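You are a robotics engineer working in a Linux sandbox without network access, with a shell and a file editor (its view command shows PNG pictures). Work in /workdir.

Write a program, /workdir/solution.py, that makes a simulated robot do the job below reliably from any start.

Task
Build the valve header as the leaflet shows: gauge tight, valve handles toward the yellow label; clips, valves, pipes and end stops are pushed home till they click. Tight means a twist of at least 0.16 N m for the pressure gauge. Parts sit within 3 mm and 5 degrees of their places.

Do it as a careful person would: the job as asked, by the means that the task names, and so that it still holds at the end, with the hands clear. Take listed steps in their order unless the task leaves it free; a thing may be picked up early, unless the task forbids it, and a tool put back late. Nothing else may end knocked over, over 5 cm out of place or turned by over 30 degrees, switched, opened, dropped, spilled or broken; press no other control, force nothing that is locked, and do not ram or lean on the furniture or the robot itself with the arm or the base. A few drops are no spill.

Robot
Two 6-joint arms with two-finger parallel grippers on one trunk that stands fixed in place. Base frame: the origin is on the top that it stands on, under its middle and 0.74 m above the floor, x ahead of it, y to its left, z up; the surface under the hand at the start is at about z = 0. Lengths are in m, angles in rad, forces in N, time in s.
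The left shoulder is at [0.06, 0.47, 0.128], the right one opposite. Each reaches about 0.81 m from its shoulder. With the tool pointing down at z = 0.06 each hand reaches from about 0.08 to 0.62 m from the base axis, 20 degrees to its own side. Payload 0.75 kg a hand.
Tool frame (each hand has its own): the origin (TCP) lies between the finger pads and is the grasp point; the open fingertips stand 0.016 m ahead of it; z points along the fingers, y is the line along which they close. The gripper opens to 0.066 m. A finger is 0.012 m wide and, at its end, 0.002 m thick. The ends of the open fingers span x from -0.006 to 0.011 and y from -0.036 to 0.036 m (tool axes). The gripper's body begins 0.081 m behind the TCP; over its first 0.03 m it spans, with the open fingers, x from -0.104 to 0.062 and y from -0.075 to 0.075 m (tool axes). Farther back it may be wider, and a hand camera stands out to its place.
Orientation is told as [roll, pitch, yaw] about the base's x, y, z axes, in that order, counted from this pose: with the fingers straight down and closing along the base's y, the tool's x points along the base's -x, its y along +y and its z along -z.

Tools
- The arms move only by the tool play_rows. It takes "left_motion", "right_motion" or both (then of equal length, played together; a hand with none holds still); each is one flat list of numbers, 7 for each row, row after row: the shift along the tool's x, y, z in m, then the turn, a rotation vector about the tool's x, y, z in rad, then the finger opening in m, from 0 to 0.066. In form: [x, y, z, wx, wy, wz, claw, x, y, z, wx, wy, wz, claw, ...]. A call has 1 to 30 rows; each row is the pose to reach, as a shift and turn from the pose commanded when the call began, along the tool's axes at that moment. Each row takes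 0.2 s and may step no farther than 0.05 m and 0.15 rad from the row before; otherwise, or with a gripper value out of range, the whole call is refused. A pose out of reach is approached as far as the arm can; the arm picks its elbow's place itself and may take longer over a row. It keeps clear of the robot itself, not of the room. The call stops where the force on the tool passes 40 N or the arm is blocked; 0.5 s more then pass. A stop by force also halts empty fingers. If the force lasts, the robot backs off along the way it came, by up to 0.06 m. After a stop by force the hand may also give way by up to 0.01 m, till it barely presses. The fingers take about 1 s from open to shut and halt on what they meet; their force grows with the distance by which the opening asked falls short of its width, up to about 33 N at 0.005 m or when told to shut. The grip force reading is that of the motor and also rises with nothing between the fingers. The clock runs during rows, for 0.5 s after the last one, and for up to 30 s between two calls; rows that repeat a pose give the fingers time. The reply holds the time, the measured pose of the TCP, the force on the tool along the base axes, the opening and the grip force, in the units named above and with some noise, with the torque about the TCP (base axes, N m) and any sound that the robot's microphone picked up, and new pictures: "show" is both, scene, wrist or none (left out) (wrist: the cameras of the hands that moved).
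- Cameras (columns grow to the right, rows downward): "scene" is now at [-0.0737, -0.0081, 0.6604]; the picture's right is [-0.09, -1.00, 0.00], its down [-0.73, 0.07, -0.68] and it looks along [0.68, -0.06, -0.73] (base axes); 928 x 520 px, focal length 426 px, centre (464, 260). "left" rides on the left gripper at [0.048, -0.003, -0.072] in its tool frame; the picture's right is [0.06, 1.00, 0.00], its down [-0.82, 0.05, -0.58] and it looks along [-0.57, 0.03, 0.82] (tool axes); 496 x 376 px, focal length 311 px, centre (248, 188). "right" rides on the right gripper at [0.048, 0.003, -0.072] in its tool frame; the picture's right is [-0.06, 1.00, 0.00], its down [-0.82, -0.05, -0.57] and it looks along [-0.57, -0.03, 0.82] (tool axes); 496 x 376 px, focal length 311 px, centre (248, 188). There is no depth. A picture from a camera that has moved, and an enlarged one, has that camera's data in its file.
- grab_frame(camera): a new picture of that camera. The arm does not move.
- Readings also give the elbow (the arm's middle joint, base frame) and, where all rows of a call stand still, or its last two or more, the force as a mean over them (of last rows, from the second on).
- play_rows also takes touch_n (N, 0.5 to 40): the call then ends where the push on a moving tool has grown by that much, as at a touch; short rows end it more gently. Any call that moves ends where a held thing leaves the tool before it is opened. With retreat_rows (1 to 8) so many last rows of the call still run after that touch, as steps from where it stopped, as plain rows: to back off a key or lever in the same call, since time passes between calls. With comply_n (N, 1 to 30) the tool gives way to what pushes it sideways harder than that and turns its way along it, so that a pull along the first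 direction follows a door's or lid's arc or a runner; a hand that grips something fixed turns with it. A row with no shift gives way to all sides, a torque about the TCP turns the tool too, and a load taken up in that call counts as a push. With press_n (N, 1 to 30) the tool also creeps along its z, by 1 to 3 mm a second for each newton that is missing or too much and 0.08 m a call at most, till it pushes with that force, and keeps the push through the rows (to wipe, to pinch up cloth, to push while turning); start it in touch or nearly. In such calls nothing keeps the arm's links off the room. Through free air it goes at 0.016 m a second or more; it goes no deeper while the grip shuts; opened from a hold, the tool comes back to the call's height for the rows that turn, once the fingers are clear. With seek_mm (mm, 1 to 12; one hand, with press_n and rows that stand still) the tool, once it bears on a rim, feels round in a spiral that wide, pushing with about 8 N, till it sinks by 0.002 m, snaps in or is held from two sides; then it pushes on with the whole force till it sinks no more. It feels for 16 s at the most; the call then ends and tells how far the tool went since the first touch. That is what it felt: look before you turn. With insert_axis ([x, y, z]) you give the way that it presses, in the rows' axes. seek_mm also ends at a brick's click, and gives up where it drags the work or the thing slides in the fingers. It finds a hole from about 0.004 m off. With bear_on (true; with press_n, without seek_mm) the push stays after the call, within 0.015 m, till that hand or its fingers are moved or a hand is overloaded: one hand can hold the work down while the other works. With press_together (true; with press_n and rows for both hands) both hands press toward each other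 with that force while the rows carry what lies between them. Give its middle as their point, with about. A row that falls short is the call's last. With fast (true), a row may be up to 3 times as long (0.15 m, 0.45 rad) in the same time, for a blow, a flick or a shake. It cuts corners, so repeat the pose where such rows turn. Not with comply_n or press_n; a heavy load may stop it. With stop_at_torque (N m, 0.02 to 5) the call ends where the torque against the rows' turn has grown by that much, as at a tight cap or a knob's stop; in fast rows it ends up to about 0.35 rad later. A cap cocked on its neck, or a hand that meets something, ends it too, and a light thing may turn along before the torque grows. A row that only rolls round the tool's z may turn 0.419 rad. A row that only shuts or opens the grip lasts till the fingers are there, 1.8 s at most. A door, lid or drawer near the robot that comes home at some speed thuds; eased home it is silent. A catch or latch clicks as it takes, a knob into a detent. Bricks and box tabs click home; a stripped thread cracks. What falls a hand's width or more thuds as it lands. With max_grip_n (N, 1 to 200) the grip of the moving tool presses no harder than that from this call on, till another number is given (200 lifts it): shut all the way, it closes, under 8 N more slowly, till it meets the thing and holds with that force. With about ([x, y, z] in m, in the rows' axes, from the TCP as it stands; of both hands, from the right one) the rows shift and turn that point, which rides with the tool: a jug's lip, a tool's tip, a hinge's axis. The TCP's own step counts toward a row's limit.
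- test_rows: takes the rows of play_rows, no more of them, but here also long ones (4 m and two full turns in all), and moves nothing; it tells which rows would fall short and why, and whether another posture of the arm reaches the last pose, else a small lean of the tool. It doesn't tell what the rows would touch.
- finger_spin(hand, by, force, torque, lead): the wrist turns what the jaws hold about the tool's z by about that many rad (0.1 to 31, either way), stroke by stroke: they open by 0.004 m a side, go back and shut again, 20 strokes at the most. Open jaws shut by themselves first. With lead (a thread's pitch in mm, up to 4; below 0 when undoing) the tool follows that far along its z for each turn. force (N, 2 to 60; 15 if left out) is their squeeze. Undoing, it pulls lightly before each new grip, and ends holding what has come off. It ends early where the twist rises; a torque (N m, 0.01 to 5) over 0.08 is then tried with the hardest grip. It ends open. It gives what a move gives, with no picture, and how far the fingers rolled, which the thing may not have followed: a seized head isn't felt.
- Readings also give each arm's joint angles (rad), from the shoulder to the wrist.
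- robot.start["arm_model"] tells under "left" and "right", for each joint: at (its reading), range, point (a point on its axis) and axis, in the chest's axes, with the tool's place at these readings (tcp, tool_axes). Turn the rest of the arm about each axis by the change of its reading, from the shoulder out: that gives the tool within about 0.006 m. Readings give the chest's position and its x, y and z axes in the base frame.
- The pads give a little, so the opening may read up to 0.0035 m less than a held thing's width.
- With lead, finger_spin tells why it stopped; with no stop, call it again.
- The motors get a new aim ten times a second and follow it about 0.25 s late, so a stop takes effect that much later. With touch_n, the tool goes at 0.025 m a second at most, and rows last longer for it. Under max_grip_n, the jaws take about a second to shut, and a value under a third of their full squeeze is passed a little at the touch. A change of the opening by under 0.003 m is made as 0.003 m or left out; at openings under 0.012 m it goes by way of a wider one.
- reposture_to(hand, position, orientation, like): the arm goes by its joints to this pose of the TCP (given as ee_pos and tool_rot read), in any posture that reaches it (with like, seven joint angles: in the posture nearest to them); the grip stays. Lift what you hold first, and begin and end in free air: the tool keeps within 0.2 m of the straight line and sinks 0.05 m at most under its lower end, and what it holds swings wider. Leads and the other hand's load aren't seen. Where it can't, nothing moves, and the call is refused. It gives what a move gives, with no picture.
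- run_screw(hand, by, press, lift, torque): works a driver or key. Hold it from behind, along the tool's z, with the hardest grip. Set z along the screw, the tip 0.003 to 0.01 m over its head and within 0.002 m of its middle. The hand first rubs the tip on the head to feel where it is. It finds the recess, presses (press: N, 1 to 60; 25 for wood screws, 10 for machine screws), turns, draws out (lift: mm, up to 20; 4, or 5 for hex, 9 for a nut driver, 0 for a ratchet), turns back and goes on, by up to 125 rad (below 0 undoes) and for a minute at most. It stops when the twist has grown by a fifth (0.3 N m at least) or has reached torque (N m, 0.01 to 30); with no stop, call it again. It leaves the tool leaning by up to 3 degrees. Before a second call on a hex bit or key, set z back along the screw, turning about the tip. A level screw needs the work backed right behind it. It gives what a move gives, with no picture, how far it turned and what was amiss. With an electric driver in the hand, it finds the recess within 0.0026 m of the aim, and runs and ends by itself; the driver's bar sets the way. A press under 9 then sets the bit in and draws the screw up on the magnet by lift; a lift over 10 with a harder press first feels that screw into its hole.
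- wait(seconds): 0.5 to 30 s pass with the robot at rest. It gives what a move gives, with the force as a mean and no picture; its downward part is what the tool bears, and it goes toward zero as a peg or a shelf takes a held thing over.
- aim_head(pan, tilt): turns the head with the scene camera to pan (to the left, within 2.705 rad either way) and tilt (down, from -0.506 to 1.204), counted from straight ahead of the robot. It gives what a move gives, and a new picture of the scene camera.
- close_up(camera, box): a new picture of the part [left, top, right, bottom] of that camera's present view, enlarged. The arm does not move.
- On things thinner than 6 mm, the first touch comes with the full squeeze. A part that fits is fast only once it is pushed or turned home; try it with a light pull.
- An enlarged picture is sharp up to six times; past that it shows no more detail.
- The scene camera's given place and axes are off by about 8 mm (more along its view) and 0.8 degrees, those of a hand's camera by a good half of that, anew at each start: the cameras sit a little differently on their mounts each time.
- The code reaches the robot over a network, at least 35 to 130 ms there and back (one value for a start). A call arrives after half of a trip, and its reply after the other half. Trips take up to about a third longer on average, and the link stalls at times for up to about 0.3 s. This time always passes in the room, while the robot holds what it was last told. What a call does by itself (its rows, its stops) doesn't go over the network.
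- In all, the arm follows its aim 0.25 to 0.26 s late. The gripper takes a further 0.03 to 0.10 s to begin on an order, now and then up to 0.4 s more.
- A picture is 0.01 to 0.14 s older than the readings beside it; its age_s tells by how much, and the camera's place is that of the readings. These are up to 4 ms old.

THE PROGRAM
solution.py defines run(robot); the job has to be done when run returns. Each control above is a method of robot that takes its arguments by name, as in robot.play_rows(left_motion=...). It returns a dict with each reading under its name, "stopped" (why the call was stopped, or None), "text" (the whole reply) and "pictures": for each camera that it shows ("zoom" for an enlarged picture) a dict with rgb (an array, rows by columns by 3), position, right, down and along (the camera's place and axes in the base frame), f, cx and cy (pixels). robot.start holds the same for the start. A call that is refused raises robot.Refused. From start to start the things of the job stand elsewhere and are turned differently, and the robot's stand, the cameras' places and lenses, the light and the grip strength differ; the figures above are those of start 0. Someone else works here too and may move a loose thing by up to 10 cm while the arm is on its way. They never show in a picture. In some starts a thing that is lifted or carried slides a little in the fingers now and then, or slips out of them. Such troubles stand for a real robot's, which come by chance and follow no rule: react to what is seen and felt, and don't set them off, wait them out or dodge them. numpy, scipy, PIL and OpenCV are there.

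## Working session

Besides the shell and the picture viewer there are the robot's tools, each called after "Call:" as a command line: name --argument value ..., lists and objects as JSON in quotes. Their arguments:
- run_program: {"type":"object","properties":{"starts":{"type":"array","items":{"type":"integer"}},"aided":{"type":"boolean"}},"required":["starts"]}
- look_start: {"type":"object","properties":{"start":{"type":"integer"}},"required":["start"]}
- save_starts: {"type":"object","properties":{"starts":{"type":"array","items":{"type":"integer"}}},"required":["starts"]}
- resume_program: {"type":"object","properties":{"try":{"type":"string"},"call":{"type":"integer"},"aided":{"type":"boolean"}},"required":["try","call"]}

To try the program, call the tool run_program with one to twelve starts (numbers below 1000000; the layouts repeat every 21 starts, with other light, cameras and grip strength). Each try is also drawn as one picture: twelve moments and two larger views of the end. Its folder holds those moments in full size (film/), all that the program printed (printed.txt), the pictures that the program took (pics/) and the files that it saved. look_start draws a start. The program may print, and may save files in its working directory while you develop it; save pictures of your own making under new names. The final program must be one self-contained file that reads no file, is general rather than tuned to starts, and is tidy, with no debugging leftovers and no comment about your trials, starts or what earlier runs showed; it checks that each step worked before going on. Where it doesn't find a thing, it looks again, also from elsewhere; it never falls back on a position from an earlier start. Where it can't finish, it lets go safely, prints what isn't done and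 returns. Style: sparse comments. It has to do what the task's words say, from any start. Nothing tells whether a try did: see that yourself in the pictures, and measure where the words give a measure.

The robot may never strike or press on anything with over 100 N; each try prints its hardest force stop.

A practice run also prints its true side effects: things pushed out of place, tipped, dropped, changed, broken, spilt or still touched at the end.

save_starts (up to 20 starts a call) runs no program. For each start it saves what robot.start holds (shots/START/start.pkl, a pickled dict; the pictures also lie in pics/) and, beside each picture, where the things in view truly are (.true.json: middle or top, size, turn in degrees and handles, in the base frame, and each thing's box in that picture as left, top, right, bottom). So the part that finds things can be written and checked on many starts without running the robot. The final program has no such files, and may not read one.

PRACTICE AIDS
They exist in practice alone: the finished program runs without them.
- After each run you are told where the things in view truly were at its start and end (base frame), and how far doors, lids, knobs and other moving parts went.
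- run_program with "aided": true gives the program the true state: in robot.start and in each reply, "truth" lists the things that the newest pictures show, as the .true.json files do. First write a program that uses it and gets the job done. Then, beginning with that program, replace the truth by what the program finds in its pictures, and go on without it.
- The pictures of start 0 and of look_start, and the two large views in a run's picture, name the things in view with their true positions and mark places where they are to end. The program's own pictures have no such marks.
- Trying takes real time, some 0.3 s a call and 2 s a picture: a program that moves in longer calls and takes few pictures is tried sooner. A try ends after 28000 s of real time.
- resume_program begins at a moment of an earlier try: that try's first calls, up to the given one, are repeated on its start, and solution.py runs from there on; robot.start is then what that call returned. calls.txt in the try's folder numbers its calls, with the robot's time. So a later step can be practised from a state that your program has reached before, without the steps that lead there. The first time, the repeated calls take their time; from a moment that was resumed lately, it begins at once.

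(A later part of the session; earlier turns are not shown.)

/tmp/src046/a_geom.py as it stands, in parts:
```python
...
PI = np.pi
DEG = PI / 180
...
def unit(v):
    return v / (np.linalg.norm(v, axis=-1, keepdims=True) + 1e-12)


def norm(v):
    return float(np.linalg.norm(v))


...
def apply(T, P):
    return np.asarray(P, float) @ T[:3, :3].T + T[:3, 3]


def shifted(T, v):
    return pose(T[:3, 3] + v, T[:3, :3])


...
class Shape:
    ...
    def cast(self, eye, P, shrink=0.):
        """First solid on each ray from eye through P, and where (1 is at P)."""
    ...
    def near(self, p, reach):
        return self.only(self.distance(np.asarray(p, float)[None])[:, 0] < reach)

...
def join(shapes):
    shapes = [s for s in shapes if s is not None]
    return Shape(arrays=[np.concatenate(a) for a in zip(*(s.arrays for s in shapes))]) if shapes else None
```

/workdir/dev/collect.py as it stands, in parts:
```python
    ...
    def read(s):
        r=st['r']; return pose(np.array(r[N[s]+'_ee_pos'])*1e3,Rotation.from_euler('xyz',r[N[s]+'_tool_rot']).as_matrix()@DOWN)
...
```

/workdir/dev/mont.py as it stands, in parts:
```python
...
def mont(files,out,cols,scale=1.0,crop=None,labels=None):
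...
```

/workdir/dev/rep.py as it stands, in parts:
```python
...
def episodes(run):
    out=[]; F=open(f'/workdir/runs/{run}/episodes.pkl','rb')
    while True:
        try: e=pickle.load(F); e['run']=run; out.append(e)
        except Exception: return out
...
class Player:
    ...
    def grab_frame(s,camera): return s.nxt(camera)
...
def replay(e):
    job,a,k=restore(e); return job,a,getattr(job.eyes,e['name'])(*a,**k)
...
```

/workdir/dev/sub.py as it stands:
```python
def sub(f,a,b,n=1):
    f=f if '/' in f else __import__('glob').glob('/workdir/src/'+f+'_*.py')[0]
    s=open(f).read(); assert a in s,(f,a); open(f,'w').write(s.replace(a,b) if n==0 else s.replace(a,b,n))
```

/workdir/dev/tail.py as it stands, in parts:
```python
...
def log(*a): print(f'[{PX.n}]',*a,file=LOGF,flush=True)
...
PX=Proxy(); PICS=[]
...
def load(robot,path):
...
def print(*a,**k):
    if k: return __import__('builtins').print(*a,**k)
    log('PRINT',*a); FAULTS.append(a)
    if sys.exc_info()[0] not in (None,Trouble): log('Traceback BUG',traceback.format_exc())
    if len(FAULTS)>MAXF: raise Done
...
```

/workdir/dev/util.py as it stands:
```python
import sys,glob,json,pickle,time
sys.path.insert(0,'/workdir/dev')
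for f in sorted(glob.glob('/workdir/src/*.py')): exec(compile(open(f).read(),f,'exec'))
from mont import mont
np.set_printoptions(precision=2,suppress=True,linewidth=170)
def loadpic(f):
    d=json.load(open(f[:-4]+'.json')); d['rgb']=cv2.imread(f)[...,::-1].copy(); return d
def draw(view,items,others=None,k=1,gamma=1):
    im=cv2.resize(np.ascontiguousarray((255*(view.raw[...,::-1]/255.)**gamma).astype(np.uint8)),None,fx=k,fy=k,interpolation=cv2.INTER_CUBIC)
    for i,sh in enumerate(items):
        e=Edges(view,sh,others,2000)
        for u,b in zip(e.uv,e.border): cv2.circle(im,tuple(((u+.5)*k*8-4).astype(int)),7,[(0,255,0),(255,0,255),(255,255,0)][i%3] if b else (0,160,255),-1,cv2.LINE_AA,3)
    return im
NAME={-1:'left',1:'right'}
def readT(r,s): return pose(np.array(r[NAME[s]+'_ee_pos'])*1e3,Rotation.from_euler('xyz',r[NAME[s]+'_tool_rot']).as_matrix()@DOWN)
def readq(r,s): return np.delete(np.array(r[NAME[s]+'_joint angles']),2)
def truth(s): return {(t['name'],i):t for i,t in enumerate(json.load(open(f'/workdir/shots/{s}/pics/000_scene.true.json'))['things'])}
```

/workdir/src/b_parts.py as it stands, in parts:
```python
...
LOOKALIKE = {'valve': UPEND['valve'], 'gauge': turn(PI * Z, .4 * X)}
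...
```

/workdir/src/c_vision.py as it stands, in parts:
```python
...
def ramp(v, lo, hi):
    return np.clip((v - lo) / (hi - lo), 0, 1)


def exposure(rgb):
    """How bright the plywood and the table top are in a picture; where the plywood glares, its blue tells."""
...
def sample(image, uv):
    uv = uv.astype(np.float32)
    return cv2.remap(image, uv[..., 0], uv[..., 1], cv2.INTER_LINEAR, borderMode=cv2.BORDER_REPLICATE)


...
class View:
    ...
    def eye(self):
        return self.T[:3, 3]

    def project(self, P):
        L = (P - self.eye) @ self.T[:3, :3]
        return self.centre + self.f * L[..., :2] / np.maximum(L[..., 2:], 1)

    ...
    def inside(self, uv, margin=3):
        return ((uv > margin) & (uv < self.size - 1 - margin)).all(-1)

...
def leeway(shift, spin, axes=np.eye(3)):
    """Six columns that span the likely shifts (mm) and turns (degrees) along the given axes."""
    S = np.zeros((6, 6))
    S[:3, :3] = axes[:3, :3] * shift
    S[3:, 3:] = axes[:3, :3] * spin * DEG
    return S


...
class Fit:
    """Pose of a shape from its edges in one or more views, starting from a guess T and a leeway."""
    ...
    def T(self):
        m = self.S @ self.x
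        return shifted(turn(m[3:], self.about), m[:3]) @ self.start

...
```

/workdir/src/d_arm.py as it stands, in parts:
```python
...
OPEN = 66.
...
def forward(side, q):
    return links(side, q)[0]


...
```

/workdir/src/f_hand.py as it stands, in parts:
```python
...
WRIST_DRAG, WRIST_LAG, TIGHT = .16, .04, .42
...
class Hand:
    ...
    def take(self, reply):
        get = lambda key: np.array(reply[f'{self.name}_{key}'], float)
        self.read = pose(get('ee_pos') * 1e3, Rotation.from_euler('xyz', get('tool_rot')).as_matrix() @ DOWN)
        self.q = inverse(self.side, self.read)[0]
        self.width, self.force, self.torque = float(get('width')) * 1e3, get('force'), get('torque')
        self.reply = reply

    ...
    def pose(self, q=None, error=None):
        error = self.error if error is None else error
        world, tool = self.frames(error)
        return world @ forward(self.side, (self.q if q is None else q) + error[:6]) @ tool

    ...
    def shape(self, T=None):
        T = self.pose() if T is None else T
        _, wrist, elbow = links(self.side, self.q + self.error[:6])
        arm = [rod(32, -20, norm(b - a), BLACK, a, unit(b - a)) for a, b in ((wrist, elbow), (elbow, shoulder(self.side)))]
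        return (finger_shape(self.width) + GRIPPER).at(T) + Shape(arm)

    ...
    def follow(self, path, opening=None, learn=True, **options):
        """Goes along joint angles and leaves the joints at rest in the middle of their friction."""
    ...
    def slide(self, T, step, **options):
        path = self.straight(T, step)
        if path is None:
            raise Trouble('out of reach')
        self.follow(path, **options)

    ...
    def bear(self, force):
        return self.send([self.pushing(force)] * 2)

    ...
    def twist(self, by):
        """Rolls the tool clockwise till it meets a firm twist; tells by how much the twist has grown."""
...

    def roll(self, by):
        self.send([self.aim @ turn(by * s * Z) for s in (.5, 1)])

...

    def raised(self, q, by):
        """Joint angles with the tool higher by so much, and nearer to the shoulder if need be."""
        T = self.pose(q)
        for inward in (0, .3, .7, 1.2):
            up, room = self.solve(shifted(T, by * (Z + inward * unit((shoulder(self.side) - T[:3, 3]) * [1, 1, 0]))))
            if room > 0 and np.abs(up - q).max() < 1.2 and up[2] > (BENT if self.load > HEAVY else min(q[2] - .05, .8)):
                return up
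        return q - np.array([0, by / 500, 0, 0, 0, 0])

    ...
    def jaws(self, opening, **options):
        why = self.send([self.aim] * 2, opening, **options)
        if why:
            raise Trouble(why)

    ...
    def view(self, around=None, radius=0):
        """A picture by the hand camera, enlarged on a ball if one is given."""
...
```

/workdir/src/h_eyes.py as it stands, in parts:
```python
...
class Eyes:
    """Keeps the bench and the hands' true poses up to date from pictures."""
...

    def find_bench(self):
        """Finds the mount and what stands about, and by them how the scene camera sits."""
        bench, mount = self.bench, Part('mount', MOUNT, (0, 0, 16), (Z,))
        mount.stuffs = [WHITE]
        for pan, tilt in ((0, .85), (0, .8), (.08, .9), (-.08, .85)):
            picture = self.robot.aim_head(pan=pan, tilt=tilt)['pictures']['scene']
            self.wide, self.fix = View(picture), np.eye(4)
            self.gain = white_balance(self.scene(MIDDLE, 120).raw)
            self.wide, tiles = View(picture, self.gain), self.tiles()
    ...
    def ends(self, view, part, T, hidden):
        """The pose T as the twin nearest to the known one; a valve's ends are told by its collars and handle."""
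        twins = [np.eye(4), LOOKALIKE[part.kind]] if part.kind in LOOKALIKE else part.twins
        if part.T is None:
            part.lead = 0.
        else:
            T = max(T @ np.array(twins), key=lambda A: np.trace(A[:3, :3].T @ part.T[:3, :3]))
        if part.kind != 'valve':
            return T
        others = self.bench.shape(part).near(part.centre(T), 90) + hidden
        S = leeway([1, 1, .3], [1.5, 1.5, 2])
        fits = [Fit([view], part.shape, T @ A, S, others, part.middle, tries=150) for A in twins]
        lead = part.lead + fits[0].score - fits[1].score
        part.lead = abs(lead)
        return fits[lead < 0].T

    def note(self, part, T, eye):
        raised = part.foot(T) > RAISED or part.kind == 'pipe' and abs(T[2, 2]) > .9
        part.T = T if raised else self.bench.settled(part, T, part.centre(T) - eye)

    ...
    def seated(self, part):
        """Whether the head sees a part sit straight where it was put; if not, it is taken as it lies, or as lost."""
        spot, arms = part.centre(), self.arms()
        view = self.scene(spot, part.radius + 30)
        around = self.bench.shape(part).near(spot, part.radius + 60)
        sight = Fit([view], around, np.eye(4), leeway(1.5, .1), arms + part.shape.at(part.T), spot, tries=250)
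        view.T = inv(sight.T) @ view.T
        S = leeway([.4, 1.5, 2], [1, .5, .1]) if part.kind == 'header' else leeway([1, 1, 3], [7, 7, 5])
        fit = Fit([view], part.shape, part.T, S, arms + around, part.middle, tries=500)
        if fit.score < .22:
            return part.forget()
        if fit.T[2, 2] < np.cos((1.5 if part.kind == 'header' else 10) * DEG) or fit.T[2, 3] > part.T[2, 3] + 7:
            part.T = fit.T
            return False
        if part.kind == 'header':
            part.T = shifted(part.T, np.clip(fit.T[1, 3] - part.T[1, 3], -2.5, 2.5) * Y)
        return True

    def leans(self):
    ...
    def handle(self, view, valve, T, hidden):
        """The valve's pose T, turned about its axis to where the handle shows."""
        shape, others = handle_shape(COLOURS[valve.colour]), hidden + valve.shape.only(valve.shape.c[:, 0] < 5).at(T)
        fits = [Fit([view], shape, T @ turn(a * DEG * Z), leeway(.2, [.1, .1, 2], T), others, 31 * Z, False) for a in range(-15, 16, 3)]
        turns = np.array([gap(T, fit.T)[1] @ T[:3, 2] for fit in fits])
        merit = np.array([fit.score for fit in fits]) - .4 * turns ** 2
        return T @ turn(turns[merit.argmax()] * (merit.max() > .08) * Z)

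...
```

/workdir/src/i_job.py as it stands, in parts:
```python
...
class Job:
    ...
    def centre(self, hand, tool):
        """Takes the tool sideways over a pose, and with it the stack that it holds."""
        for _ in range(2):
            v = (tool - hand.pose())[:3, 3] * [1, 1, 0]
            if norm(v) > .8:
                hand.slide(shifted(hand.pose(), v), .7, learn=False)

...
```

View /workdir/start0/pics/000_scene.png

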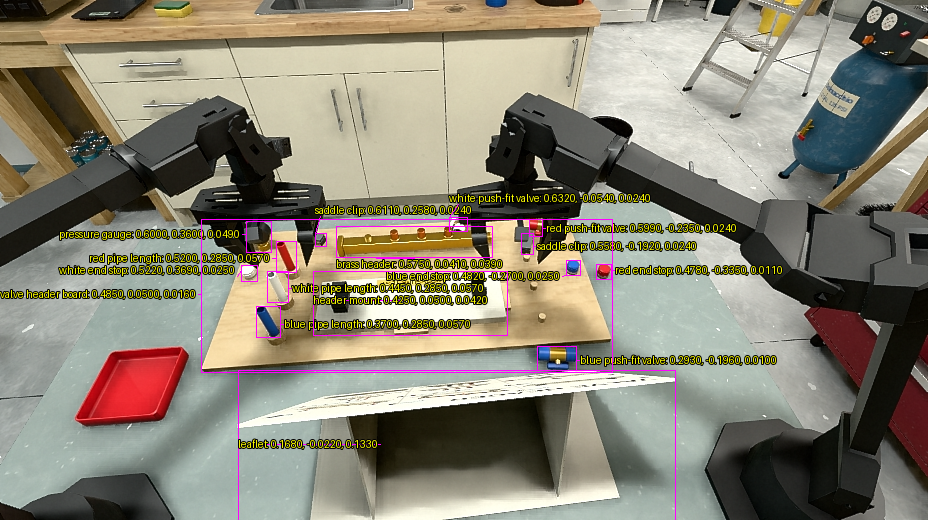

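```bash
cd /workdir; ls; find . /tmp -maxdepth 3 -iname "*leaf*" | head; ls runs | head -30; ls runs/00[2-6]_*/ | head -80
```

```text
__pycache__
dev
mk.sh
pics
runs
shots
solution.py
src
start0
view
./runs/037_start49/leaflet.png
./runs/037_start46/leaflet.png
./runs/037_start52/leaflet.png
./runs/037_start44/leaflet.png
./runs/037_start60/leaflet.png
./runs/037_start47/leaflet.png
./runs/037_start51/leaflet.png
002_start1
004_start0
005_start0
006_start1
006_start10
006_start11
006_start2
006_start21
006_start3
006_start4
006_start5
006_start6
006_start7
006_start8
006_start9
007_start0
008_start0
009_start0
010_start0
010_start21
011_start0
012_start13
012_start14
012_start15
012_start16
013_start0
013_start2
014_start2
015_start2
016_start2
runs/002_start1/:
pics

runs/004_start0/:
calls.txt
film
film.png
pics
printed.txt
solution.py

runs/005_start0/:
calls.txt
film
film.png
pics
printed.txt
solution.py

runs/006_start1/:
calls.txt
film
film.png
pics
printed.txt
solution.py

runs/006_start10/:
calls.txt
film
film.png
pics
printed.txt
solution.py

runs/006_start11/:
calls.txt
film
film.png
pics
printed.txt
solution.py

runs/006_start2/:
calls.txt
film
film.png
pics
printed.txt
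solution.py

runs/006_start21/:
calls.txt
film
film.png
pics
printed.txt
solution.py

runs/006_start3/:
calls.txt
film
film.png
pics
printed.txt
solution.py

runs/006_start4/:
calls.txt
film
film.png
pics
printed.txt
solution.py

runs/006_start5/:
calls.txt
film
film.png
picsfind: ‘/tmp/bash_tool_cd434a1f-c022-441a-ac35-cb11e19e8855’: Permission denied
```

```bash
cd /workdir; ls -t view | tail -40 | tr '\n' ' '; ls runs/004_start0/pics runs/005_start0/pics | head -60 | tr '\n' ' '; python3 -c "
import cv2
print(cv2.imread('runs/037_start49/leaflet.png').shape)"
```

```text
m.png a.png m.jpg b.png runs/004_start0/pics: 000_left.json 000_left.png 000_right.json 000_right.png 000_scene.json 000_scene.png 004_left.json 004_left.png 004_scene.json 004_scene.png 005_zoom.json 005_zoom.png 006_zoom.json 006_zoom.png 007_zoom.json 007_zoom.png 008_zoom.json 008_zoom.png 009_zoom.json 009_zoom.png 011_scene.json 011_scene.png 012_zoom.json 012_zoom.png 013_zoom.json 013_zoom.png 014_zoom.json 014_zoom.png 015_zoom.json 015_zoom.png 016_zoom.json 016_zoom.png 017_zoom.json 017_zoom.png 018_zoom.json 018_zoom.png  runs/005_start0/pics: 000_left.json 000_left.png 000_right.json 000_right.png 000_scene.json 000_scene.png 004_left.json 004_left.png 004_scene.json 004_scene.png 006_zoom.json 006_zoom.png 007_zoom.json 007_zoom.png 008_zoom.json 008_zoom.png 009_zoom.json 009_zoom.png 010_zoom.json 010_zoom.png (376, 496, 3)
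```

```bash
cd /workdir; python3 dev/mont.py view/m.jpg 3 1 runs/004_start0/pics/004_left.png runs/004_start0/pics/00[5-9]_zoom.png 2>&1 | tail -2; python3 -c "
import cv2
print(cv2.imread('view/m.jpg').shape)"
```

```text
(752, 1488, 3)
```

View /workdir/view/m.jpg

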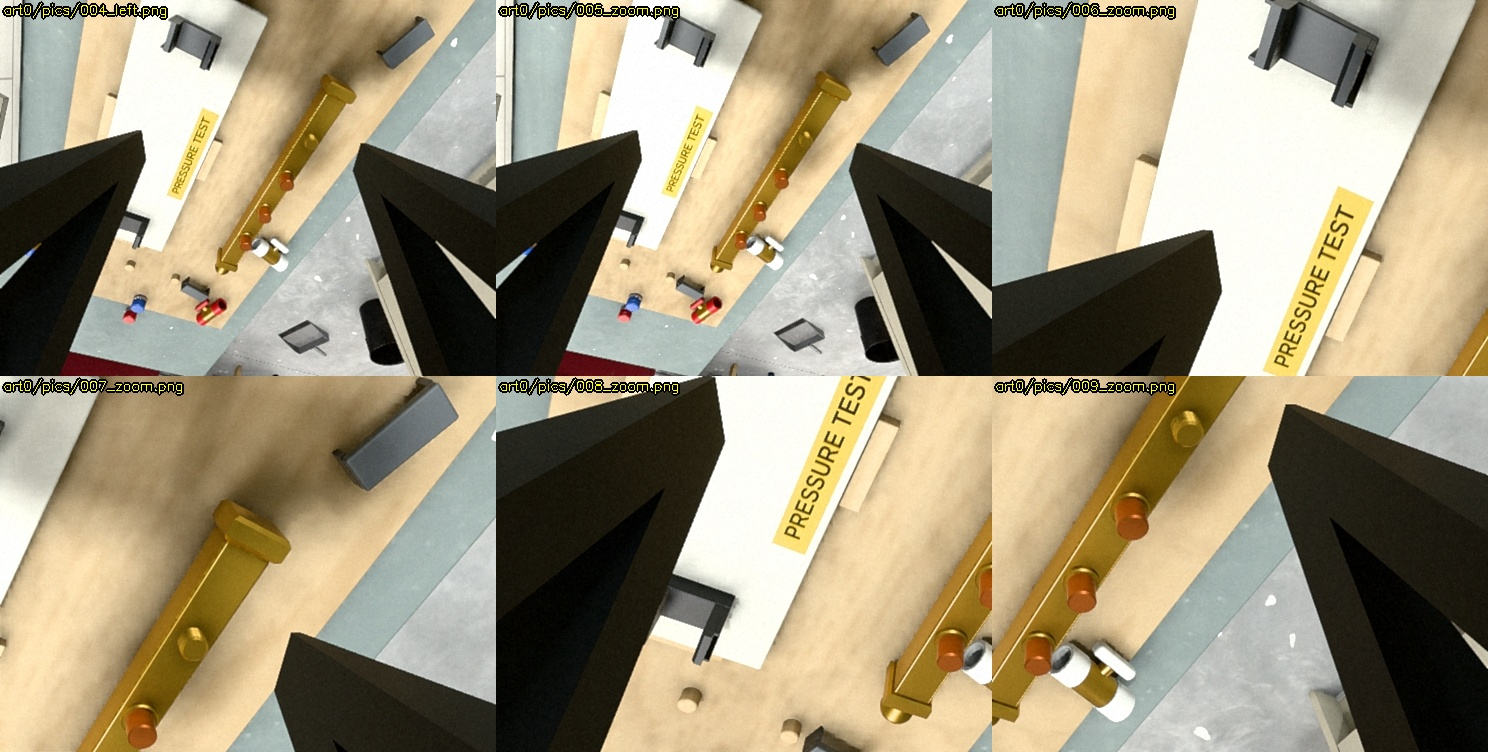

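```bash
cd /workdir; python3 dev/mont.py view/m.jpg 3 1 runs/005_start0/pics/004_left.png runs/005_start0/pics/00[6-9]_zoom.png runs/005_start0/pics/010_zoom.png 2>&1 | tail -2
```

```text
(no output)
```

View /workdir/view/m.jpg

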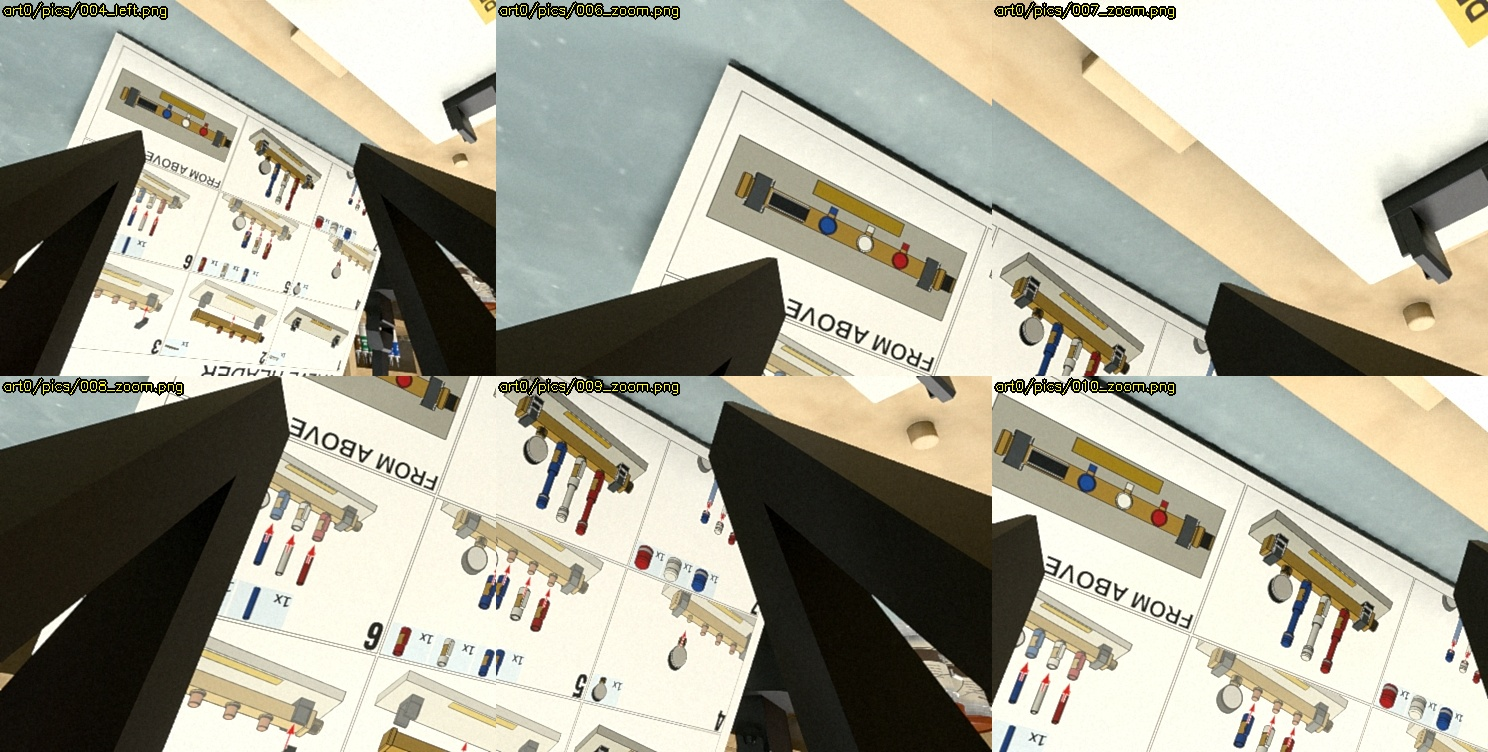

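```bash
cd /workdir; grep -n "gauge" runs/057_start1057/log.txt | cut -c1-170 | head -20; cat > /tmp/t.py <<'E'
exec(open('/workdir/dev/rep.py').read())
import sys
run='057_start1057'; ims=[]
for e in episodes(run):
    L,a,k=pickle.loads(e['head'])
    if e['name'] in('spot',) and a[1][1]=='gauge': ims.append(f'runs/{run}/'+a[0][1][0]['file'])
    if e['name'] in('seated',) and a[0][1]=='gauge': ims.append(f'runs/{run}/'+e['pics'][0]['file'])
print(' '.join(ims))
E
python3 /tmp/t.py; ls runs/057_start1057/p00[01]*
```

```text
8:[11]   inspect gauge 1 None (array([603.9, 358. ,  52.2]), array([ 0.2, -0. , 10. ]))
22:[16]   gauge (array([603.9, 358. ,  52.2]), array([ 0.2, -0. , 10. ]))
145:[146] plan gauge left w 50.0 firm True cost 0.0 z [ -0.2   0.  -10. ] at [603.9 358.   52.2] False 0s
147:[149]   spot gauge [ 5.8 -2.4  0.8][ 0.1 -1.  -0.6]
150:[152]   spot gauge [-0.1 -0.2  0.8][-0.3 -0.1 -0. ]
165:[170] NOTE feel gauge True 1
169:[176] NOTE seated gauge True 0.37 0.37 [ 3.  -0.1 -1.3][-0.7 -4.8 -0.9] true[425. 136. 111.] -90.0 0
171:[179]   spot gauge [ 0.5  0.6 -0.5][-0.  -1.2 -0.4]
174:[182]   spot gauge [0.1 0.4 0. ][-0.  -0.1 -0.9]
212:[266] SAVED gauge 266 true[425. 135. 107.] -90.0 0 t=569 real=1304 robot=864
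runs/057_start1057/p0149_zoom.png runs/057_start1057/p0152_zoom.png runs/057_start1057/p0176_zoom.png runs/057_start1057/p0179_zoom.png runs/057_start1057/p0182_zoom.png
runs/057_start1057/p0003_scene.png
runs/057_start1057/p0004_zoom.png
runs/057_start1057/p0005_zoom.png
runs/057_start1057/p0006_zoom.png
runs/057_start1057/p0007_zoom.png
runs/057_start1057/p0008_zoom.png
runs/057_start1057/p0009_zoom.png
runs/057_start1057/p0010_zoom.png
runs/057_start1057/p0011_zoom.png
runs/057_start1057/p0012_zoom.png
runs/057_start1057/p0013_zoom.png
runs/057_start1057/p0014_zoom.png
runs/057_start1057/p0015_zoom.png
runs/057_start1057/p0016_zoom.png
runs/057_start1057/p0018_left.png
```

```bash
cd /workdir; R=runs/057_start1057; python3 dev/mont.py view/m.jpg 3 1 $R/p0149_zoom.png $R/p0152_zoom.png $R/p0179_zoom.png $R/p0011_zoom.png $R/p0176_zoom.png runs/057_start104/p0196_zoom.png
```

```text
(no output)
```

View /workdir/view/m.jpg

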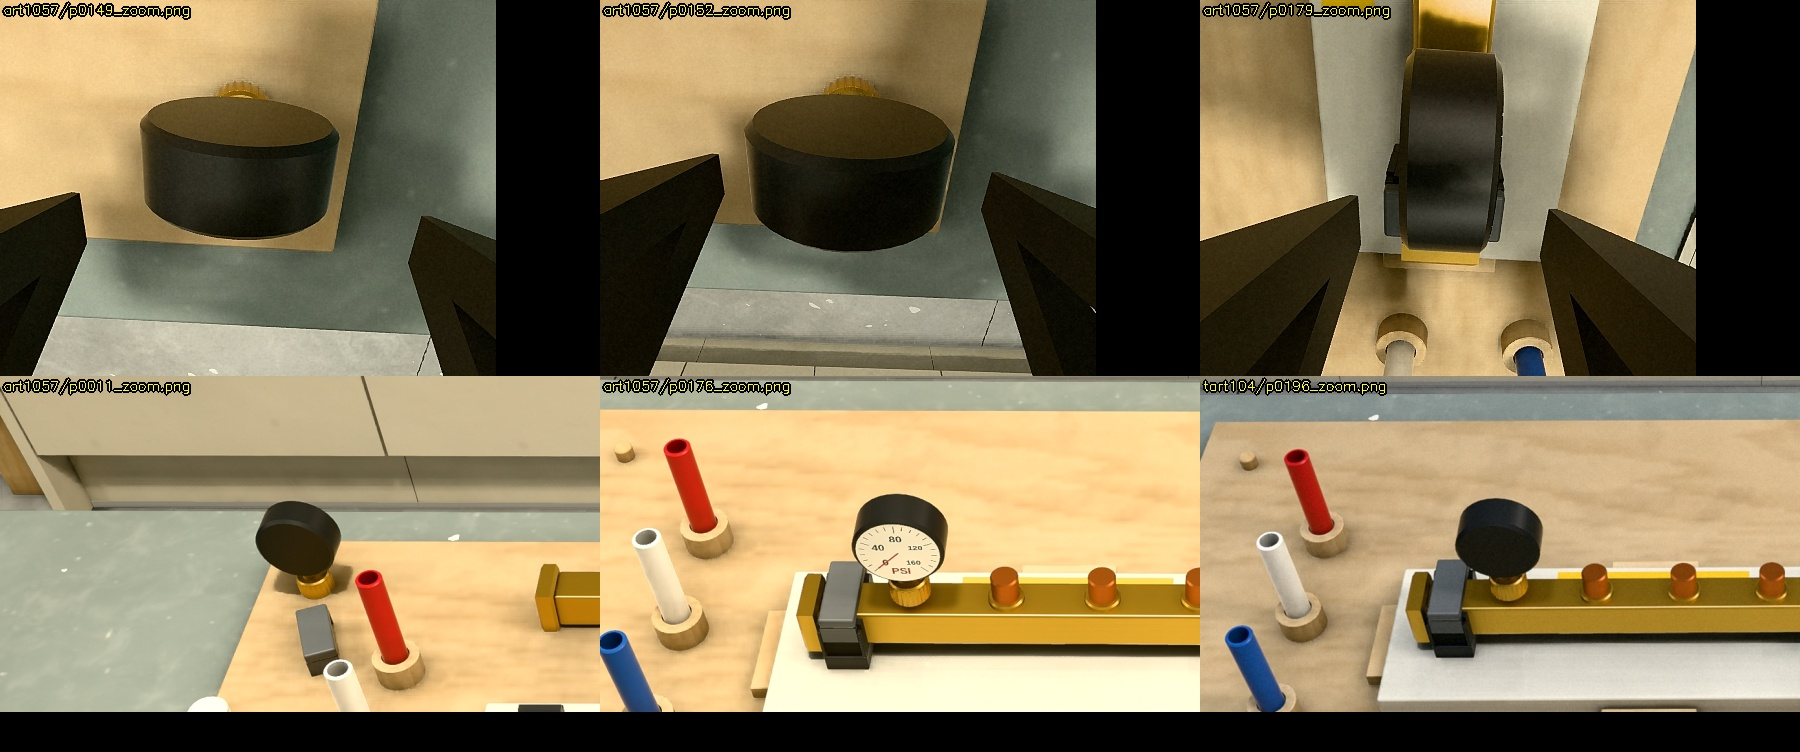

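```bash
cd /workdir; cat > /tmp/e.py <<'E'
exec(open('dev/sub.py').read())
sub('h','''        """The pose T as the twin nearest to the known one; a valve's ends are told by its collars and handle."""''','''        """The pose T as the twin nearest to the known one, unless a valve's collars or the gauge's dial tell otherwise."""''')
sub('h','''        if part.kind != 'valve':
            return T
        others = self.bench.shape(part).near(part.centre(T), 90) + hidden
        S = leeway([1, 1, .3], [1.5, 1.5, 2])
        fits = [Fit([view], part.shape, T @ A, S, others, part.middle, tries=150) for A in twins]
        lead = part.lead + fits[0].score - fits[1].score
        part.lead = abs(lead)
        return fits[lead < 0].T
''','''        if part.kind not in LOOKALIKE:
            return T
        others = self.bench.shape(part).near(part.centre(T), 90) + hidden
        if part.kind == 'gauge':
            poses, lead = T @ np.array(twins), part.lead + self.dial(view, T, others)
        else:
            S = leeway([1, 1, .3], [1.5, 1.5, 2])
            fits = [Fit([view], part.shape, T @ A, S, others, part.middle, tries=150) for A in twins]
            poses, lead = [fit.T for fit in fits], part.lead + fits[0].score - fits[1].score
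        part.lead = abs(lead)
        return poses[int(lead < 0)]

    def dial(self, view, T, others):
        """How the gauge's face in view agrees with the pose T, from -1 to 1: the dial is pale and the back dark."""
        toward = unit(view.eye - apply(T, 45 * Z)) @ T[:3, 0]
        P = apply(T, np.array([[12 * np.sign(toward), 14 * np.cos(a), 45 + 14 * np.sin(a)] for a in np.arange(12) * PI / 6]))
        uv = view.project(P)
        seen = view.inside(uv) & (others.cast(view.eye, P)[1] > .97)
        pale = ramp(sample(view.rgb.min(-1), uv[None])[0] / exposure(view.rgb), .2, .55)
        return np.mean(seen * (2 * pale - 1)) * np.sign(toward) * ramp(abs(toward), .1, .4)
''')
sub('h','''            part.T = fit.T
            return False
        if part.kind == 'header':''','''            part.T = fit.T
            return False
        if part.kind == 'gauge' and self.dial(view, part.T, arms + around) < -.5:
            part.T = part.T @ LOOKALIKE['gauge']
            return False
        if part.kind == 'header':''')
E
python3 /tmp/e.py; cat > /tmp/t.py <<'E'
exec(open('/workdir/dev/rep.py').read())
import sys
res=[]
od=Eyes.dial
def dial(s,view,T,others):
    r=od(s,view,T,others)
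    toward = unit(view.eye - apply(T, 45 * Z)) @ T[:3, 0]
    P = apply(T, np.array([[12 * np.sign(toward), 14 * np.cos(a), 45 + 14 * np.sin(a)] for a in np.arange(12) * PI / 6]))
    res.append('%.1f(t%.1f p%.2f)'%(r,toward,np.median(sample(view.rgb.min(-1), view.project(P)[None])[0] / exposure(view.rgb)))); return r
Eyes.dial=dial
for run in sorted(os.listdir('runs')):
    if run[:3] not in ('053','057','047') or not os.path.exists(f'runs/{run}/episodes.pkl'): continue
    res=[]
    for e in episodes(run):
        L,a,k=pickle.loads(e['head'])
        if e['name']=='ends' and a[1][1]=='gauge' or e['name']=='seated' and a[0][1]=='gauge':
            res.append(e['name'][0])
            try: replay(e)
            except Out: pass
    print(run,' '.join(res),flush=True)
E
python3 /tmp/t.py
```

```text
047_start63 e 0.9(t-0.4 p0.15) e 0.8(t-0.3 p0.14) s 1.0(t-0.7 p0.08) e -0.0(t0.0 p0.06) e -0.0(t0.0 p0.10)
047_start65 
047_start66 e 1.0(t-0.9 p0.04) e 1.0(t-0.8 p0.02) e 0.6(t-1.0 p0.26) e 0.5(t-1.0 p0.28) s 1.0(t-0.7 p0.09) e 0.0(t-0.0 p0.40) e 0.0(t-0.1 p0.37)
047_start83 e -0.9(t-1.0 p0.59) e -1.0(t-1.0 p0.67) s 1.0(t-0.7 p0.09) e -0.0(t0.0 p0.05) e -0.0(t0.1 p0.03)
047_start88 
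047_start96 e 1.0(t-0.9 p0.09) e 1.0(t-0.8 p0.08) e 0.5(t-0.5 p0.28) e 0.2(t-0.4 p0.34) s 1.0(t-0.7 p0.14) e -0.0(t-0.0 p0.46) e -0.0(t-0.1 p0.42)
047_start98 e 0.9(t-1.0 p0.08) e 0.9(t-0.9 p0.09) e -1.0(t-0.5 p0.58) e -0.9(t-0.4 p0.85) s 1.0(t-0.7 p0.14) e -0.0(t0.0 p0.10) e -0.0(t0.1 p0.08)
047_start99 e 0.6(t-0.9 p0.26) e 0.2(t-0.9 p0.31) s 1.0(t-0.7 p0.11) e -0.0(t0.1 p0.06) e -0.0(t0.1 p0.04)
053_start1060 e 1.0(t-0.9 p0.04) e 1.0(t-0.9 p0.03) e -0.5(t-1.0 p0.46) e -0.6(t-1.0 p0.52) s 1.0(t-0.7 p0.08) e -0.0(t0.0 p0.07) e -0.0(t0.0 p0.06)
053_start1061 
053_start65 e -1.0(t-1.0 p0.73) e -1.0(t-1.0 p0.73) s 1.0(t-0.7 p0.08) e -0.0(t0.0 p0.06) e -0.0(t0.1 p0.03)
053_start69 e -0.2(t-1.0 p0.39) e -0.5(t-1.0 p0.47) s 1.0(t-0.7 p0.11) e -0.0(t0.0 p0.10) e 0.0(t-0.0 p0.09)
053_start70 e 0.9(t-0.4 p0.17) e 1.0(t-0.4 p0.12) s 1.0(t-0.7 p0.10) e -0.0(t0.0 p0.04) e -0.0(t0.0 p0.03)
053_start71 e 0.4(t-0.9 p0.31) e 0.1(t-1.0 p0.34) e 0.3(t-1.0 p0.31) e 0.1(t-1.0 p0.34) s 1.0(t-0.7 p0.14) e -0.0(t0.1 p0.08) e -0.0(t0.0 p0.11)
053_start72 e 0.7(t-1.0 p0.10) e 1.0(t-0.9 p0.03) e -0.7(t-1.0 p0.51) e -0.7(t-1.0 p0.55) s 1.0(t-0.7 p0.13) e -0.0(t0.0 p0.07) e 0.0(t-0.0 p0.11)
053_start88 e 0.6(t-1.0 p0.12) e 1.0(t-0.9 p0.04) e -0.8(t-1.0 p0.54) e -0.8(t-1.0 p0.56) s 1.0(t-0.7 p0.14) e -0.0(t0.0 p0.10) e -0.0(t0.0 p0.14)
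057_start100 e 0.4(t-0.9 p0.17) e 0.4(t-0.9 p0.22) e -0.5(t-1.0 p0.46) e -0.5(t-1.0 p0.46) s 1.0(t-0.7 p0.13) e -0.0(t0.1 p0.32) e -0.0(t0.1 p0.02)
057_start101 e -0.9(t-1.0 p0.60) e -1.0(t-1.0 p0.68) s 1.0(t-0.7 p0.10) e -0.0(t0.0 p0.10) e 0.0(t-0.0 p0.21)
057_start102 
057_start103 
057_start104 e -0.6(t-1.0 p0.51) e -0.7(t-1.0 p0.54) s 1.0(t-0.7 p0.08) e -0.0(t0.0 p0.05) e -0.0(t0.0 p0.12)
057_start1041 e 1.0(t-0.8 p0.07) e 1.0(t-0.8 p0.03) e 0.9(t-0.4 p0.19) e 0.4(t-0.3 p0.30) s 1.0(t-0.7 p0.10) e 0.0(t-0.0 p0.33) e 0.0(t-0.0 p0.12)
057_start105 
057_start1057 e -0.7(t0.3 p0.19) e -1.0(t0.4 p0.11) s -1.0(t-0.7 p0.98) e -0.0(t0.0 p0.04) e -0.0(t0.0 p0.03)
057_start1059 e 0.7(t-0.9 p0.16) e 1.0(t-0.9 p0.06) e -0.7(t-1.0 p0.49) e -0.7(t-1.0 p0.54) s 1.0(t-0.7 p0.12) e -0.0(t0.0 p0.09) e -0.0(t0.0 p0.11)
057_start106 e 0.2(t-1.0 p0.28) e 0.5(t-1.0 p0.07) e 0.4(t-0.2 p0.17) e 0.1(t-0.2 p0.27) s 1.0(t-0.7 p0.15) e -0.0(t0.0 p0.17) e 0.0(t-0.0 p0.15)
057_start1061 
057_start108 
```

```bash
cd /workdir; cat > /tmp/t.py <<'E'
exec(open('/workdir/dev/rep.py').read())
ims=[]
for run in ('053_start65','047_start83','047_start98','053_start88','057_start101','053_start69'):
    f=[]
    for e in episodes(run):
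        L,a,k=pickle.loads(e['head'])
        if e['name']=='ends' and a[1][1]=='gauge': f.append(f'runs/{run}/'+a[0][1][0]['file'])
    ims.append(f[-3])
os.system('python3 dev/mont.py view/m.jpg 3 .8 '+' '.join(ims))
E
python3 /tmp/t.py
```

```text
(no output)
```

View /workdir/view/m.jpg

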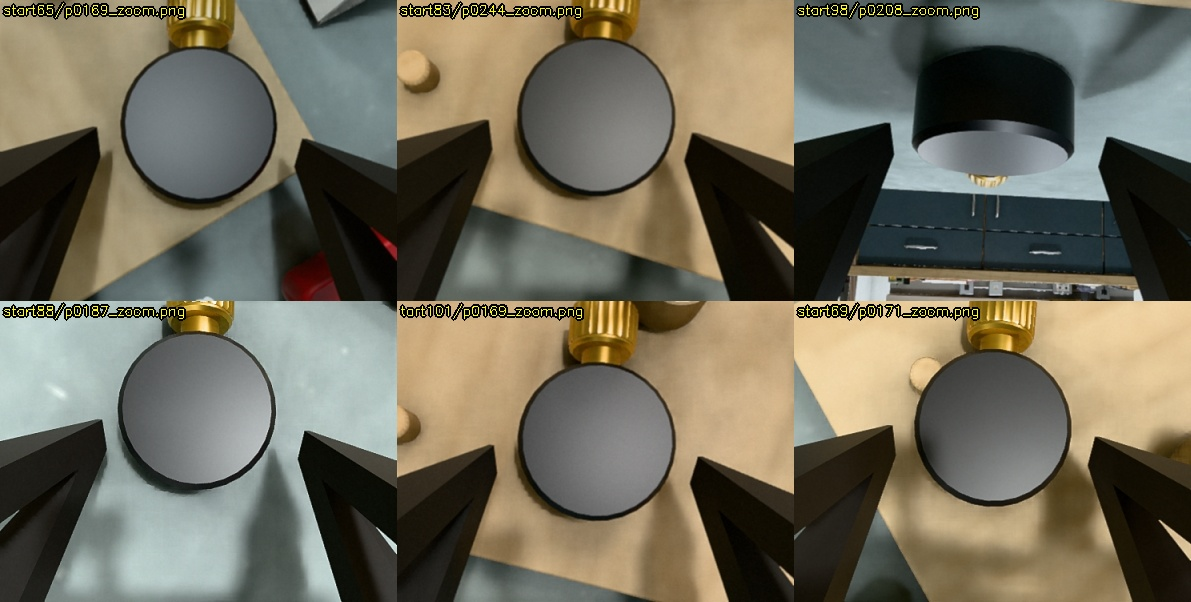

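```bash
cd /workdir; cat > /tmp/e.py <<'E'
exec(open('dev/sub.py').read())
s=open('src/h_eyes.py').read()
a=s.index('    def dial('); b=s.index('    def note(')
s=s[:a]+'''    def dial(self, view, T, others):
        """How the gauge's face in view agrees with the pose T, from -1 to 1: the dial is printed and the back blank."""
        toward = unit(view.eye - apply(T, 45 * Z)) @ T[:3, 0]
        y, z = np.mgrid[-14:14.1:.5, -14:14.1:.5]
        P = apply(T, np.c_[np.full(y.size, 11 * np.sign(toward)), y.ravel(), 45 + z.ravel()])
        uv = view.project(P)
        seen = view.inside(uv) & (others.cast(view.eye, P)[1] > .95)
        face = sample(view.rgb[..., 1], uv.reshape(*y.shape, 2))
        ink = (cv2.medianBlur(np.uint8(255 * face), 13) / 255 - face).ravel() > .15 * exposure(view.rgb)
        return (2 * ramp(np.mean(ink & seen), .01, .05) - 1) * seen.mean() ** 4 * np.sign(toward) * ramp(abs(toward), .25, .5)

'''+s[b:]
open('src/h_eyes.py','w').write(s)
E
python3 /tmp/e.py; cat > /tmp/t.py <<'E'
exec(open('/workdir/dev/rep.py').read())
import sys
res=[]
od=Eyes.dial
def dial(s,view,T,others):
    r=od(s,view,T,others)
    toward = unit(view.eye - apply(T, 45 * Z)) @ T[:3, 0]
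    y, z = np.mgrid[-14:14.1:.5, -14:14.1:.5]
    P = apply(T, np.c_[np.full(y.size, 11 * np.sign(toward)), y.ravel(), 45 + z.ravel()])
    uv = view.project(P)
    face = sample(view.rgb[..., 1], uv.reshape(*y.shape, 2))
    ink = (cv2.medianBlur(np.uint8(255 * face), 13) / 255 - face).ravel() > .15 * exposure(view.rgb)
    if abs(toward)>.2: res.append('%.1f(t%.1f i%.3f)'%(r,toward,ink.mean()))
    return r
Eyes.dial=dial
for run in sorted(os.listdir('runs')):
    if run[:3] not in ('053','057','047') or not os.path.exists(f'runs/{run}/episodes.pkl'): continue
    res=[]
    for e in episodes(run):
        L,a,k=pickle.loads(e['head'])
        if e['name']=='ends' and a[1][1]=='gauge' or e['name']=='seated' and a[0][1]=='gauge' or e['name']=='find_bench' and run[-4:] in('1057','rt70','rt63'):
            res.append(e['name'][0])
            try: replay(e)
            except Out: pass
    print(run,' '.join(res),flush=True)
E
python3 /tmp/t.py
```

```text
047_start63 f 1.0(t-0.7 i0.000) e 0.5(t-0.4 i0.000) e 0.4(t-0.3 i0.000) s 1.0(t-0.7 i0.000) e e
047_start65 
047_start66 e 1.0(t-0.9 i0.000) e 1.0(t-0.8 i0.000) e 1.0(t-1.0 i0.000) e 1.0(t-1.0 i0.000) s 1.0(t-0.7 i0.000) e e
047_start83 e 1.0(t-1.0 i0.000) e 1.0(t-1.0 i0.000) s 1.0(t-0.7 i0.000) e e
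047_start88 
047_start96 e 1.0(t-0.9 i0.000) e 1.0(t-0.8 i0.000) e 0.9(t-0.5 i0.000) e 0.5(t-0.4 i0.000) s 1.0(t-0.7 i0.000) e e
047_start98 e 1.0(t-1.0 i0.000) e 1.0(t-0.9 i0.000) e 0.9(t-0.5 i0.000) e 0.5(t-0.4 i0.000) s 1.0(t-0.7 i0.000) e e
047_start99 e 1.0(t-0.9 i0.000) e 1.0(t-0.9 i0.000) s 1.0(t-0.7 i0.000) e e
053_start1060 e 1.0(t-0.9 i0.000) e 1.0(t-0.9 i0.000) e 1.0(t-1.0 i0.000) e 1.0(t-1.0 i0.000) s 1.0(t-0.7 i0.000) e e
053_start1061 
053_start65 e 1.0(t-1.0 i0.000) e 1.0(t-1.0 i0.000) s 1.0(t-0.7 i0.000) e e
053_start69 e 1.0(t-1.0 i0.000) e 1.0(t-1.0 i0.000) s 1.0(t-0.7 i0.000) e e
053_start70 f 1.0(t-0.7 i0.000) e 0.5(t-0.4 i0.000) e 0.6(t-0.4 i0.000) s 1.0(t-0.7 i0.000) e e
053_start71 e 1.0(t-0.9 i0.000) e 1.0(t-1.0 i0.000) e 1.0(t-1.0 i0.000) e 1.0(t-1.0 i0.000) s 1.0(t-0.7 i0.000) e e
053_start72 e 1.0(t-1.0 i0.000) e 1.0(t-0.9 i0.000) e 1.0(t-1.0 i0.000) e 1.0(t-1.0 i0.000) s 1.0(t-0.7 i0.000) e e
053_start88 e 1.0(t-1.0 i0.000) e 1.0(t-0.9 i0.000) e 1.0(t-1.0 i0.000) e 1.0(t-1.0 i0.000) s 1.0(t-0.7 i0.000) e e
057_start100 e 1.0(t-0.9 i0.000) e 1.0(t-0.9 i0.000) e 1.0(t-1.0 i0.000) e 1.0(t-1.0 i0.000) s 1.0(t-0.7 i0.000) e e
057_start101 e 1.0(t-1.0 i0.000) e 1.0(t-1.0 i0.000) s 1.0(t-0.7 i0.000) e e
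057_start102 
057_start103 
057_start104 e 1.0(t-1.0 i0.000) e 1.0(t-1.0 i0.000) s 1.0(t-0.7 i0.000) e e
057_start1041 e 1.0(t-0.8 i0.000) e 1.0(t-0.8 i0.000) e 0.8(t-0.4 i0.000) e 0.4(t-0.3 i0.000) s 1.0(t-0.7 i0.000) e e
057_start105 
057_start1057 f -1.0(t0.7 i0.000) e -0.3(t0.3 i0.000) e -0.6(t0.4 i0.000) s -1.0(t-0.7 i0.149) e e
057_start1059 e 1.0(t-0.9 i0.000) e 1.0(t-0.9 i0.000) e 1.0(t-1.0 i0.000) e 1.0(t-1.0 i0.000) s 1.0(t-0.7 i0.000) e e
057_start106 e 1.0(t-1.0 i0.000) e 1.0(t-1.0 i0.000) e 0.0(t-0.2 i0.000) e s 1.0(t-0.7 i0.000) e e
057_start1061 
057_start108 
```

```bash
cd /workdir; grep -B22 -A8 "NOTE seated gauge" runs/057_start1041/log.txt | cut -c1-170; grep -n "DEPTH\|def lift_of" -A1 src/g_plan.py | head -20
```

```text
[181]     jaws 62.2 -> 61.7 0.1
[182]     slide [-0.2  0.8 -1.3][ 0.2 -0.  -0.2] F [ 5.5 -2.  -0.8] load 0.0
[182] plan gauge left w 50.0 firm True cost 4.9 z [ 3.6  6.1 -7.1] at [519.5 359.   14.9] False 0s
[184]   locate left 0.16 n14 [ 0.8  0.2 -0.5][-0.   0.1  0.1]
[185]   spot gauge [-0.9  1.3 -1.1][ 0.9  0.1 -0. ]
[186]     slide [-0.7 -1.1  0.3][-0.1  0.   0.3] F [ 0.3  0.6 -1. ] load 0.0
[187]   locate left 0.15 n10 [ 0.6  0.3 -0.3][-0.   0.  -0.1]
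[188]   spot gauge [-0.2  0.2  0.4][-0.  -0.1  0.9]
[189]     slide [-0.  -0.1  0.1][ 0.2 -0.2 -0.1] F [-2.2  1.1 -0.2] load 0.0
[190]     jaws 0 -> 48.7 32.7
[191]     slide [ 1.4 -0.9  0.5][-0.1 -0.  -0.2] F [ 3.2 -1.3 -2.3] load 0.7
[192]   grip 0.31 w48.7 [-2.4 -0.2  1.4][ 0.1 -0.6 -0.1] true[542. 366.  34.] -31.0 91
[192]  put True [407.4  30.6  76. ] z [ 7.1 -0.  -7. ] 0s
[195]   grip 0.41 w48.5 [0.9 0.4 1.3][-0.1  1.   0.1] true[426.  37. 137.] 90.0 4
[196]   locate left 0.44 n143 [ 0.2 -0.5  1. ][-0.3 -0.2  0.1]
[197]     slide [-0.6 -0.5  0.3][ 0.  -0.  -0.3] F [-0.9  2.7 -2.8] load 0.7
[199]   held 0.34 off [-0.2 -1.1 -0.3] tilt [-0.1  0. ] yaw -0.7 dgrip [ 0.   0.2 -0.2][-0.2 -0.   0.2] true[426.  36. 127.] 89.0 4
[200]     tap [0. 0.] -> [ 1.8 -0.5  2.9] F [ 2.1 -4.   2.1]
[200] NOTE feel gauge True 1
[201]     slide [ 0.3 -0.7  3.7][-0.3 -0.2 -0.1] F [-0.6  0.6 -0.8] load 0.7
[202]     jaws 62.0 -> 61.5 0.0
[203]     slide [-0.7 -0.6  0.2][ 0.4  0.1 -0.2] F [-0.9 -0.5 -0.7] load 0.0
[206] NOTE seated gauge True 0.44 0.41 [ 3.4 -0.9 -0.5][-0.8 -4.6 -4.7] true[426.  36. 111.] 86.0 0
[208]   locate left 0.34 n255 [ 0.8  0.7 -1.4][-0.1 -0.3 -0.1]
[209]   spot gauge [-0.7  0.1 -1.9][ 0.   0.2 -4. ]
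[210]     slide [ 1.2 -0.1 -1.1][-0.3 -0.2  0.4] F [  8.8 -11.5   3.5] load 0.0
[211]   locate left 0.29 n292 [ 0.2 -0.1 -1.2][-0.   0.  -0.1]
[212]   spot gauge [ 0.1  0.3 -0.6][ 0.   0.2 -0.4]
[213]     slide [0.3 0.6 2.9][ 0.1 -0.1  0. ] F [ 6.2 -7.4  0.7] load 0.0
[214]     slide [-1.2  1.7 -2.1][ 0.4  0.4 -0. ] F [-6.7  7.5 -4.4] load 0.0
[215]     jaws 0 -> 21.2 33.3
10:DEPTH = {'header': 26., 'clip': 7.5, 'gauge': 6., 'valve': 16.5, 'pipe': 18.5, 'stop': 15.5}
11-
--
86:def lift_of(part):
87:    return max(DEPTH[part.kind] + 12, 22)
88-
```

```bash
cd /workdir; cat > /tmp/e.py <<'E'
exec(open('dev/sub.py').read())
s=open('src/f_hand.py').read()
a=s.index('    def roll('); b=s.index('    def raised(')
s=s[:a]+'''    def swivel(self, q):
        self.follow(np.linspace(self.q, q, 4)[1:], learn=False)

    def regrip(self, q):
        self.jaws(OPEN)
        self.swivel(q)
        self.jaws(0)

    def wind(self):
        """Screws what the jaws hold in by half turns; tells how far it turned and whether it is tight."""
        start = self.q
        for n in range(10):
            if n:
                self.regrip(start)
            self.bear(2 if n else 6)
            tight = self.twist(PI) > TIGHT
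            if tight:
                break
        self.bear(0)
        return n * PI + abs(self.q[5] - start[5]) - WRIST_LAG, tight

    def unwind(self, start, turned):
        self.swivel(start)
        for _ in range(int((turned + WRIST_LAG) / PI)):
            self.regrip(start + self.side * PI * np.eye(6)[5])
            self.swivel(start)

'''+s[b:]
open('src/f_hand.py','w').write(s)
E
python3 /tmp/e.py; cat dev/x.py | head -30; cat > dev/x.py <<'E'
def gt(tag):
    PX.grab_frame(camera='scene'); th=PX.truth; th=th['things'] if isinstance(th,dict) else th
    log('TRUE',tag,[(t['centre'],t['yaw'],t['tilt']) for t in th if 'gauge' in t['name']])
def main(robot):
    job,_=load(robot,'/workdir/runs/057_start106/state191.pkl'); PX.n=245
    h=job.hands[0]; h.take(robot.start); F=open('/workdir/runs/057_start106/servo.pkl','rb'); rec=[]
    while True:
        try: rec.append(pickle.load(F))
        except Exception: break
    r=min((r for r in rec if r['side']==h.side),key=lambda r:norm(r['q']-h.q)); log(norm(r['q']-h.q))
    h.aim=forward(h.side,r['cmd']); h.opening=OPEN
    h.jaws(0); gt('shut'); start=h.q; T=h.pose()
    for i in range(2):
        t,tight=h.wind(); gt('wound %.1f %s'%(t/DEG,tight))
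        if i: break
        h.unwind(start,t); gt('unwound')
        h.slide(shifted(T,3.5*Z),2,learn=False); gt('lifted')
        h.slide(T,2,learn=False); gt('down')
E
./mk.sh dev/tail.py dev/x.py
```

```text
def main(robot):
    job,_=load(robot,'/workdir/runs/053_start65/state163.pkl')
    def look(tag):
        PX.close_up(camera='scene',box=[300,150,500,300])
        th=PX.truth; th=th['things'] if isinstance(th,dict) else th
        log('   tw',tag,[(t['centre'],t['yaw']) for t in th if 'gauge' in t['name']])
    wrap(Hand,'roll',lambda r,b,s,by:look('roll %.2f q5 %.2f F %s'%(by,s.q[5],s.force)))
    w=Hand.wind; N=[]
    def wind(s):
        st,t=w(s); look('wound %s'%(sum(st)/DEG)); N.append(1)
        if len(N)==1: st[0]+=.2
        return st,t
    Hand.wind=wind
    job.persist(job.install,'gauge',20); save(job,'gauge')
```

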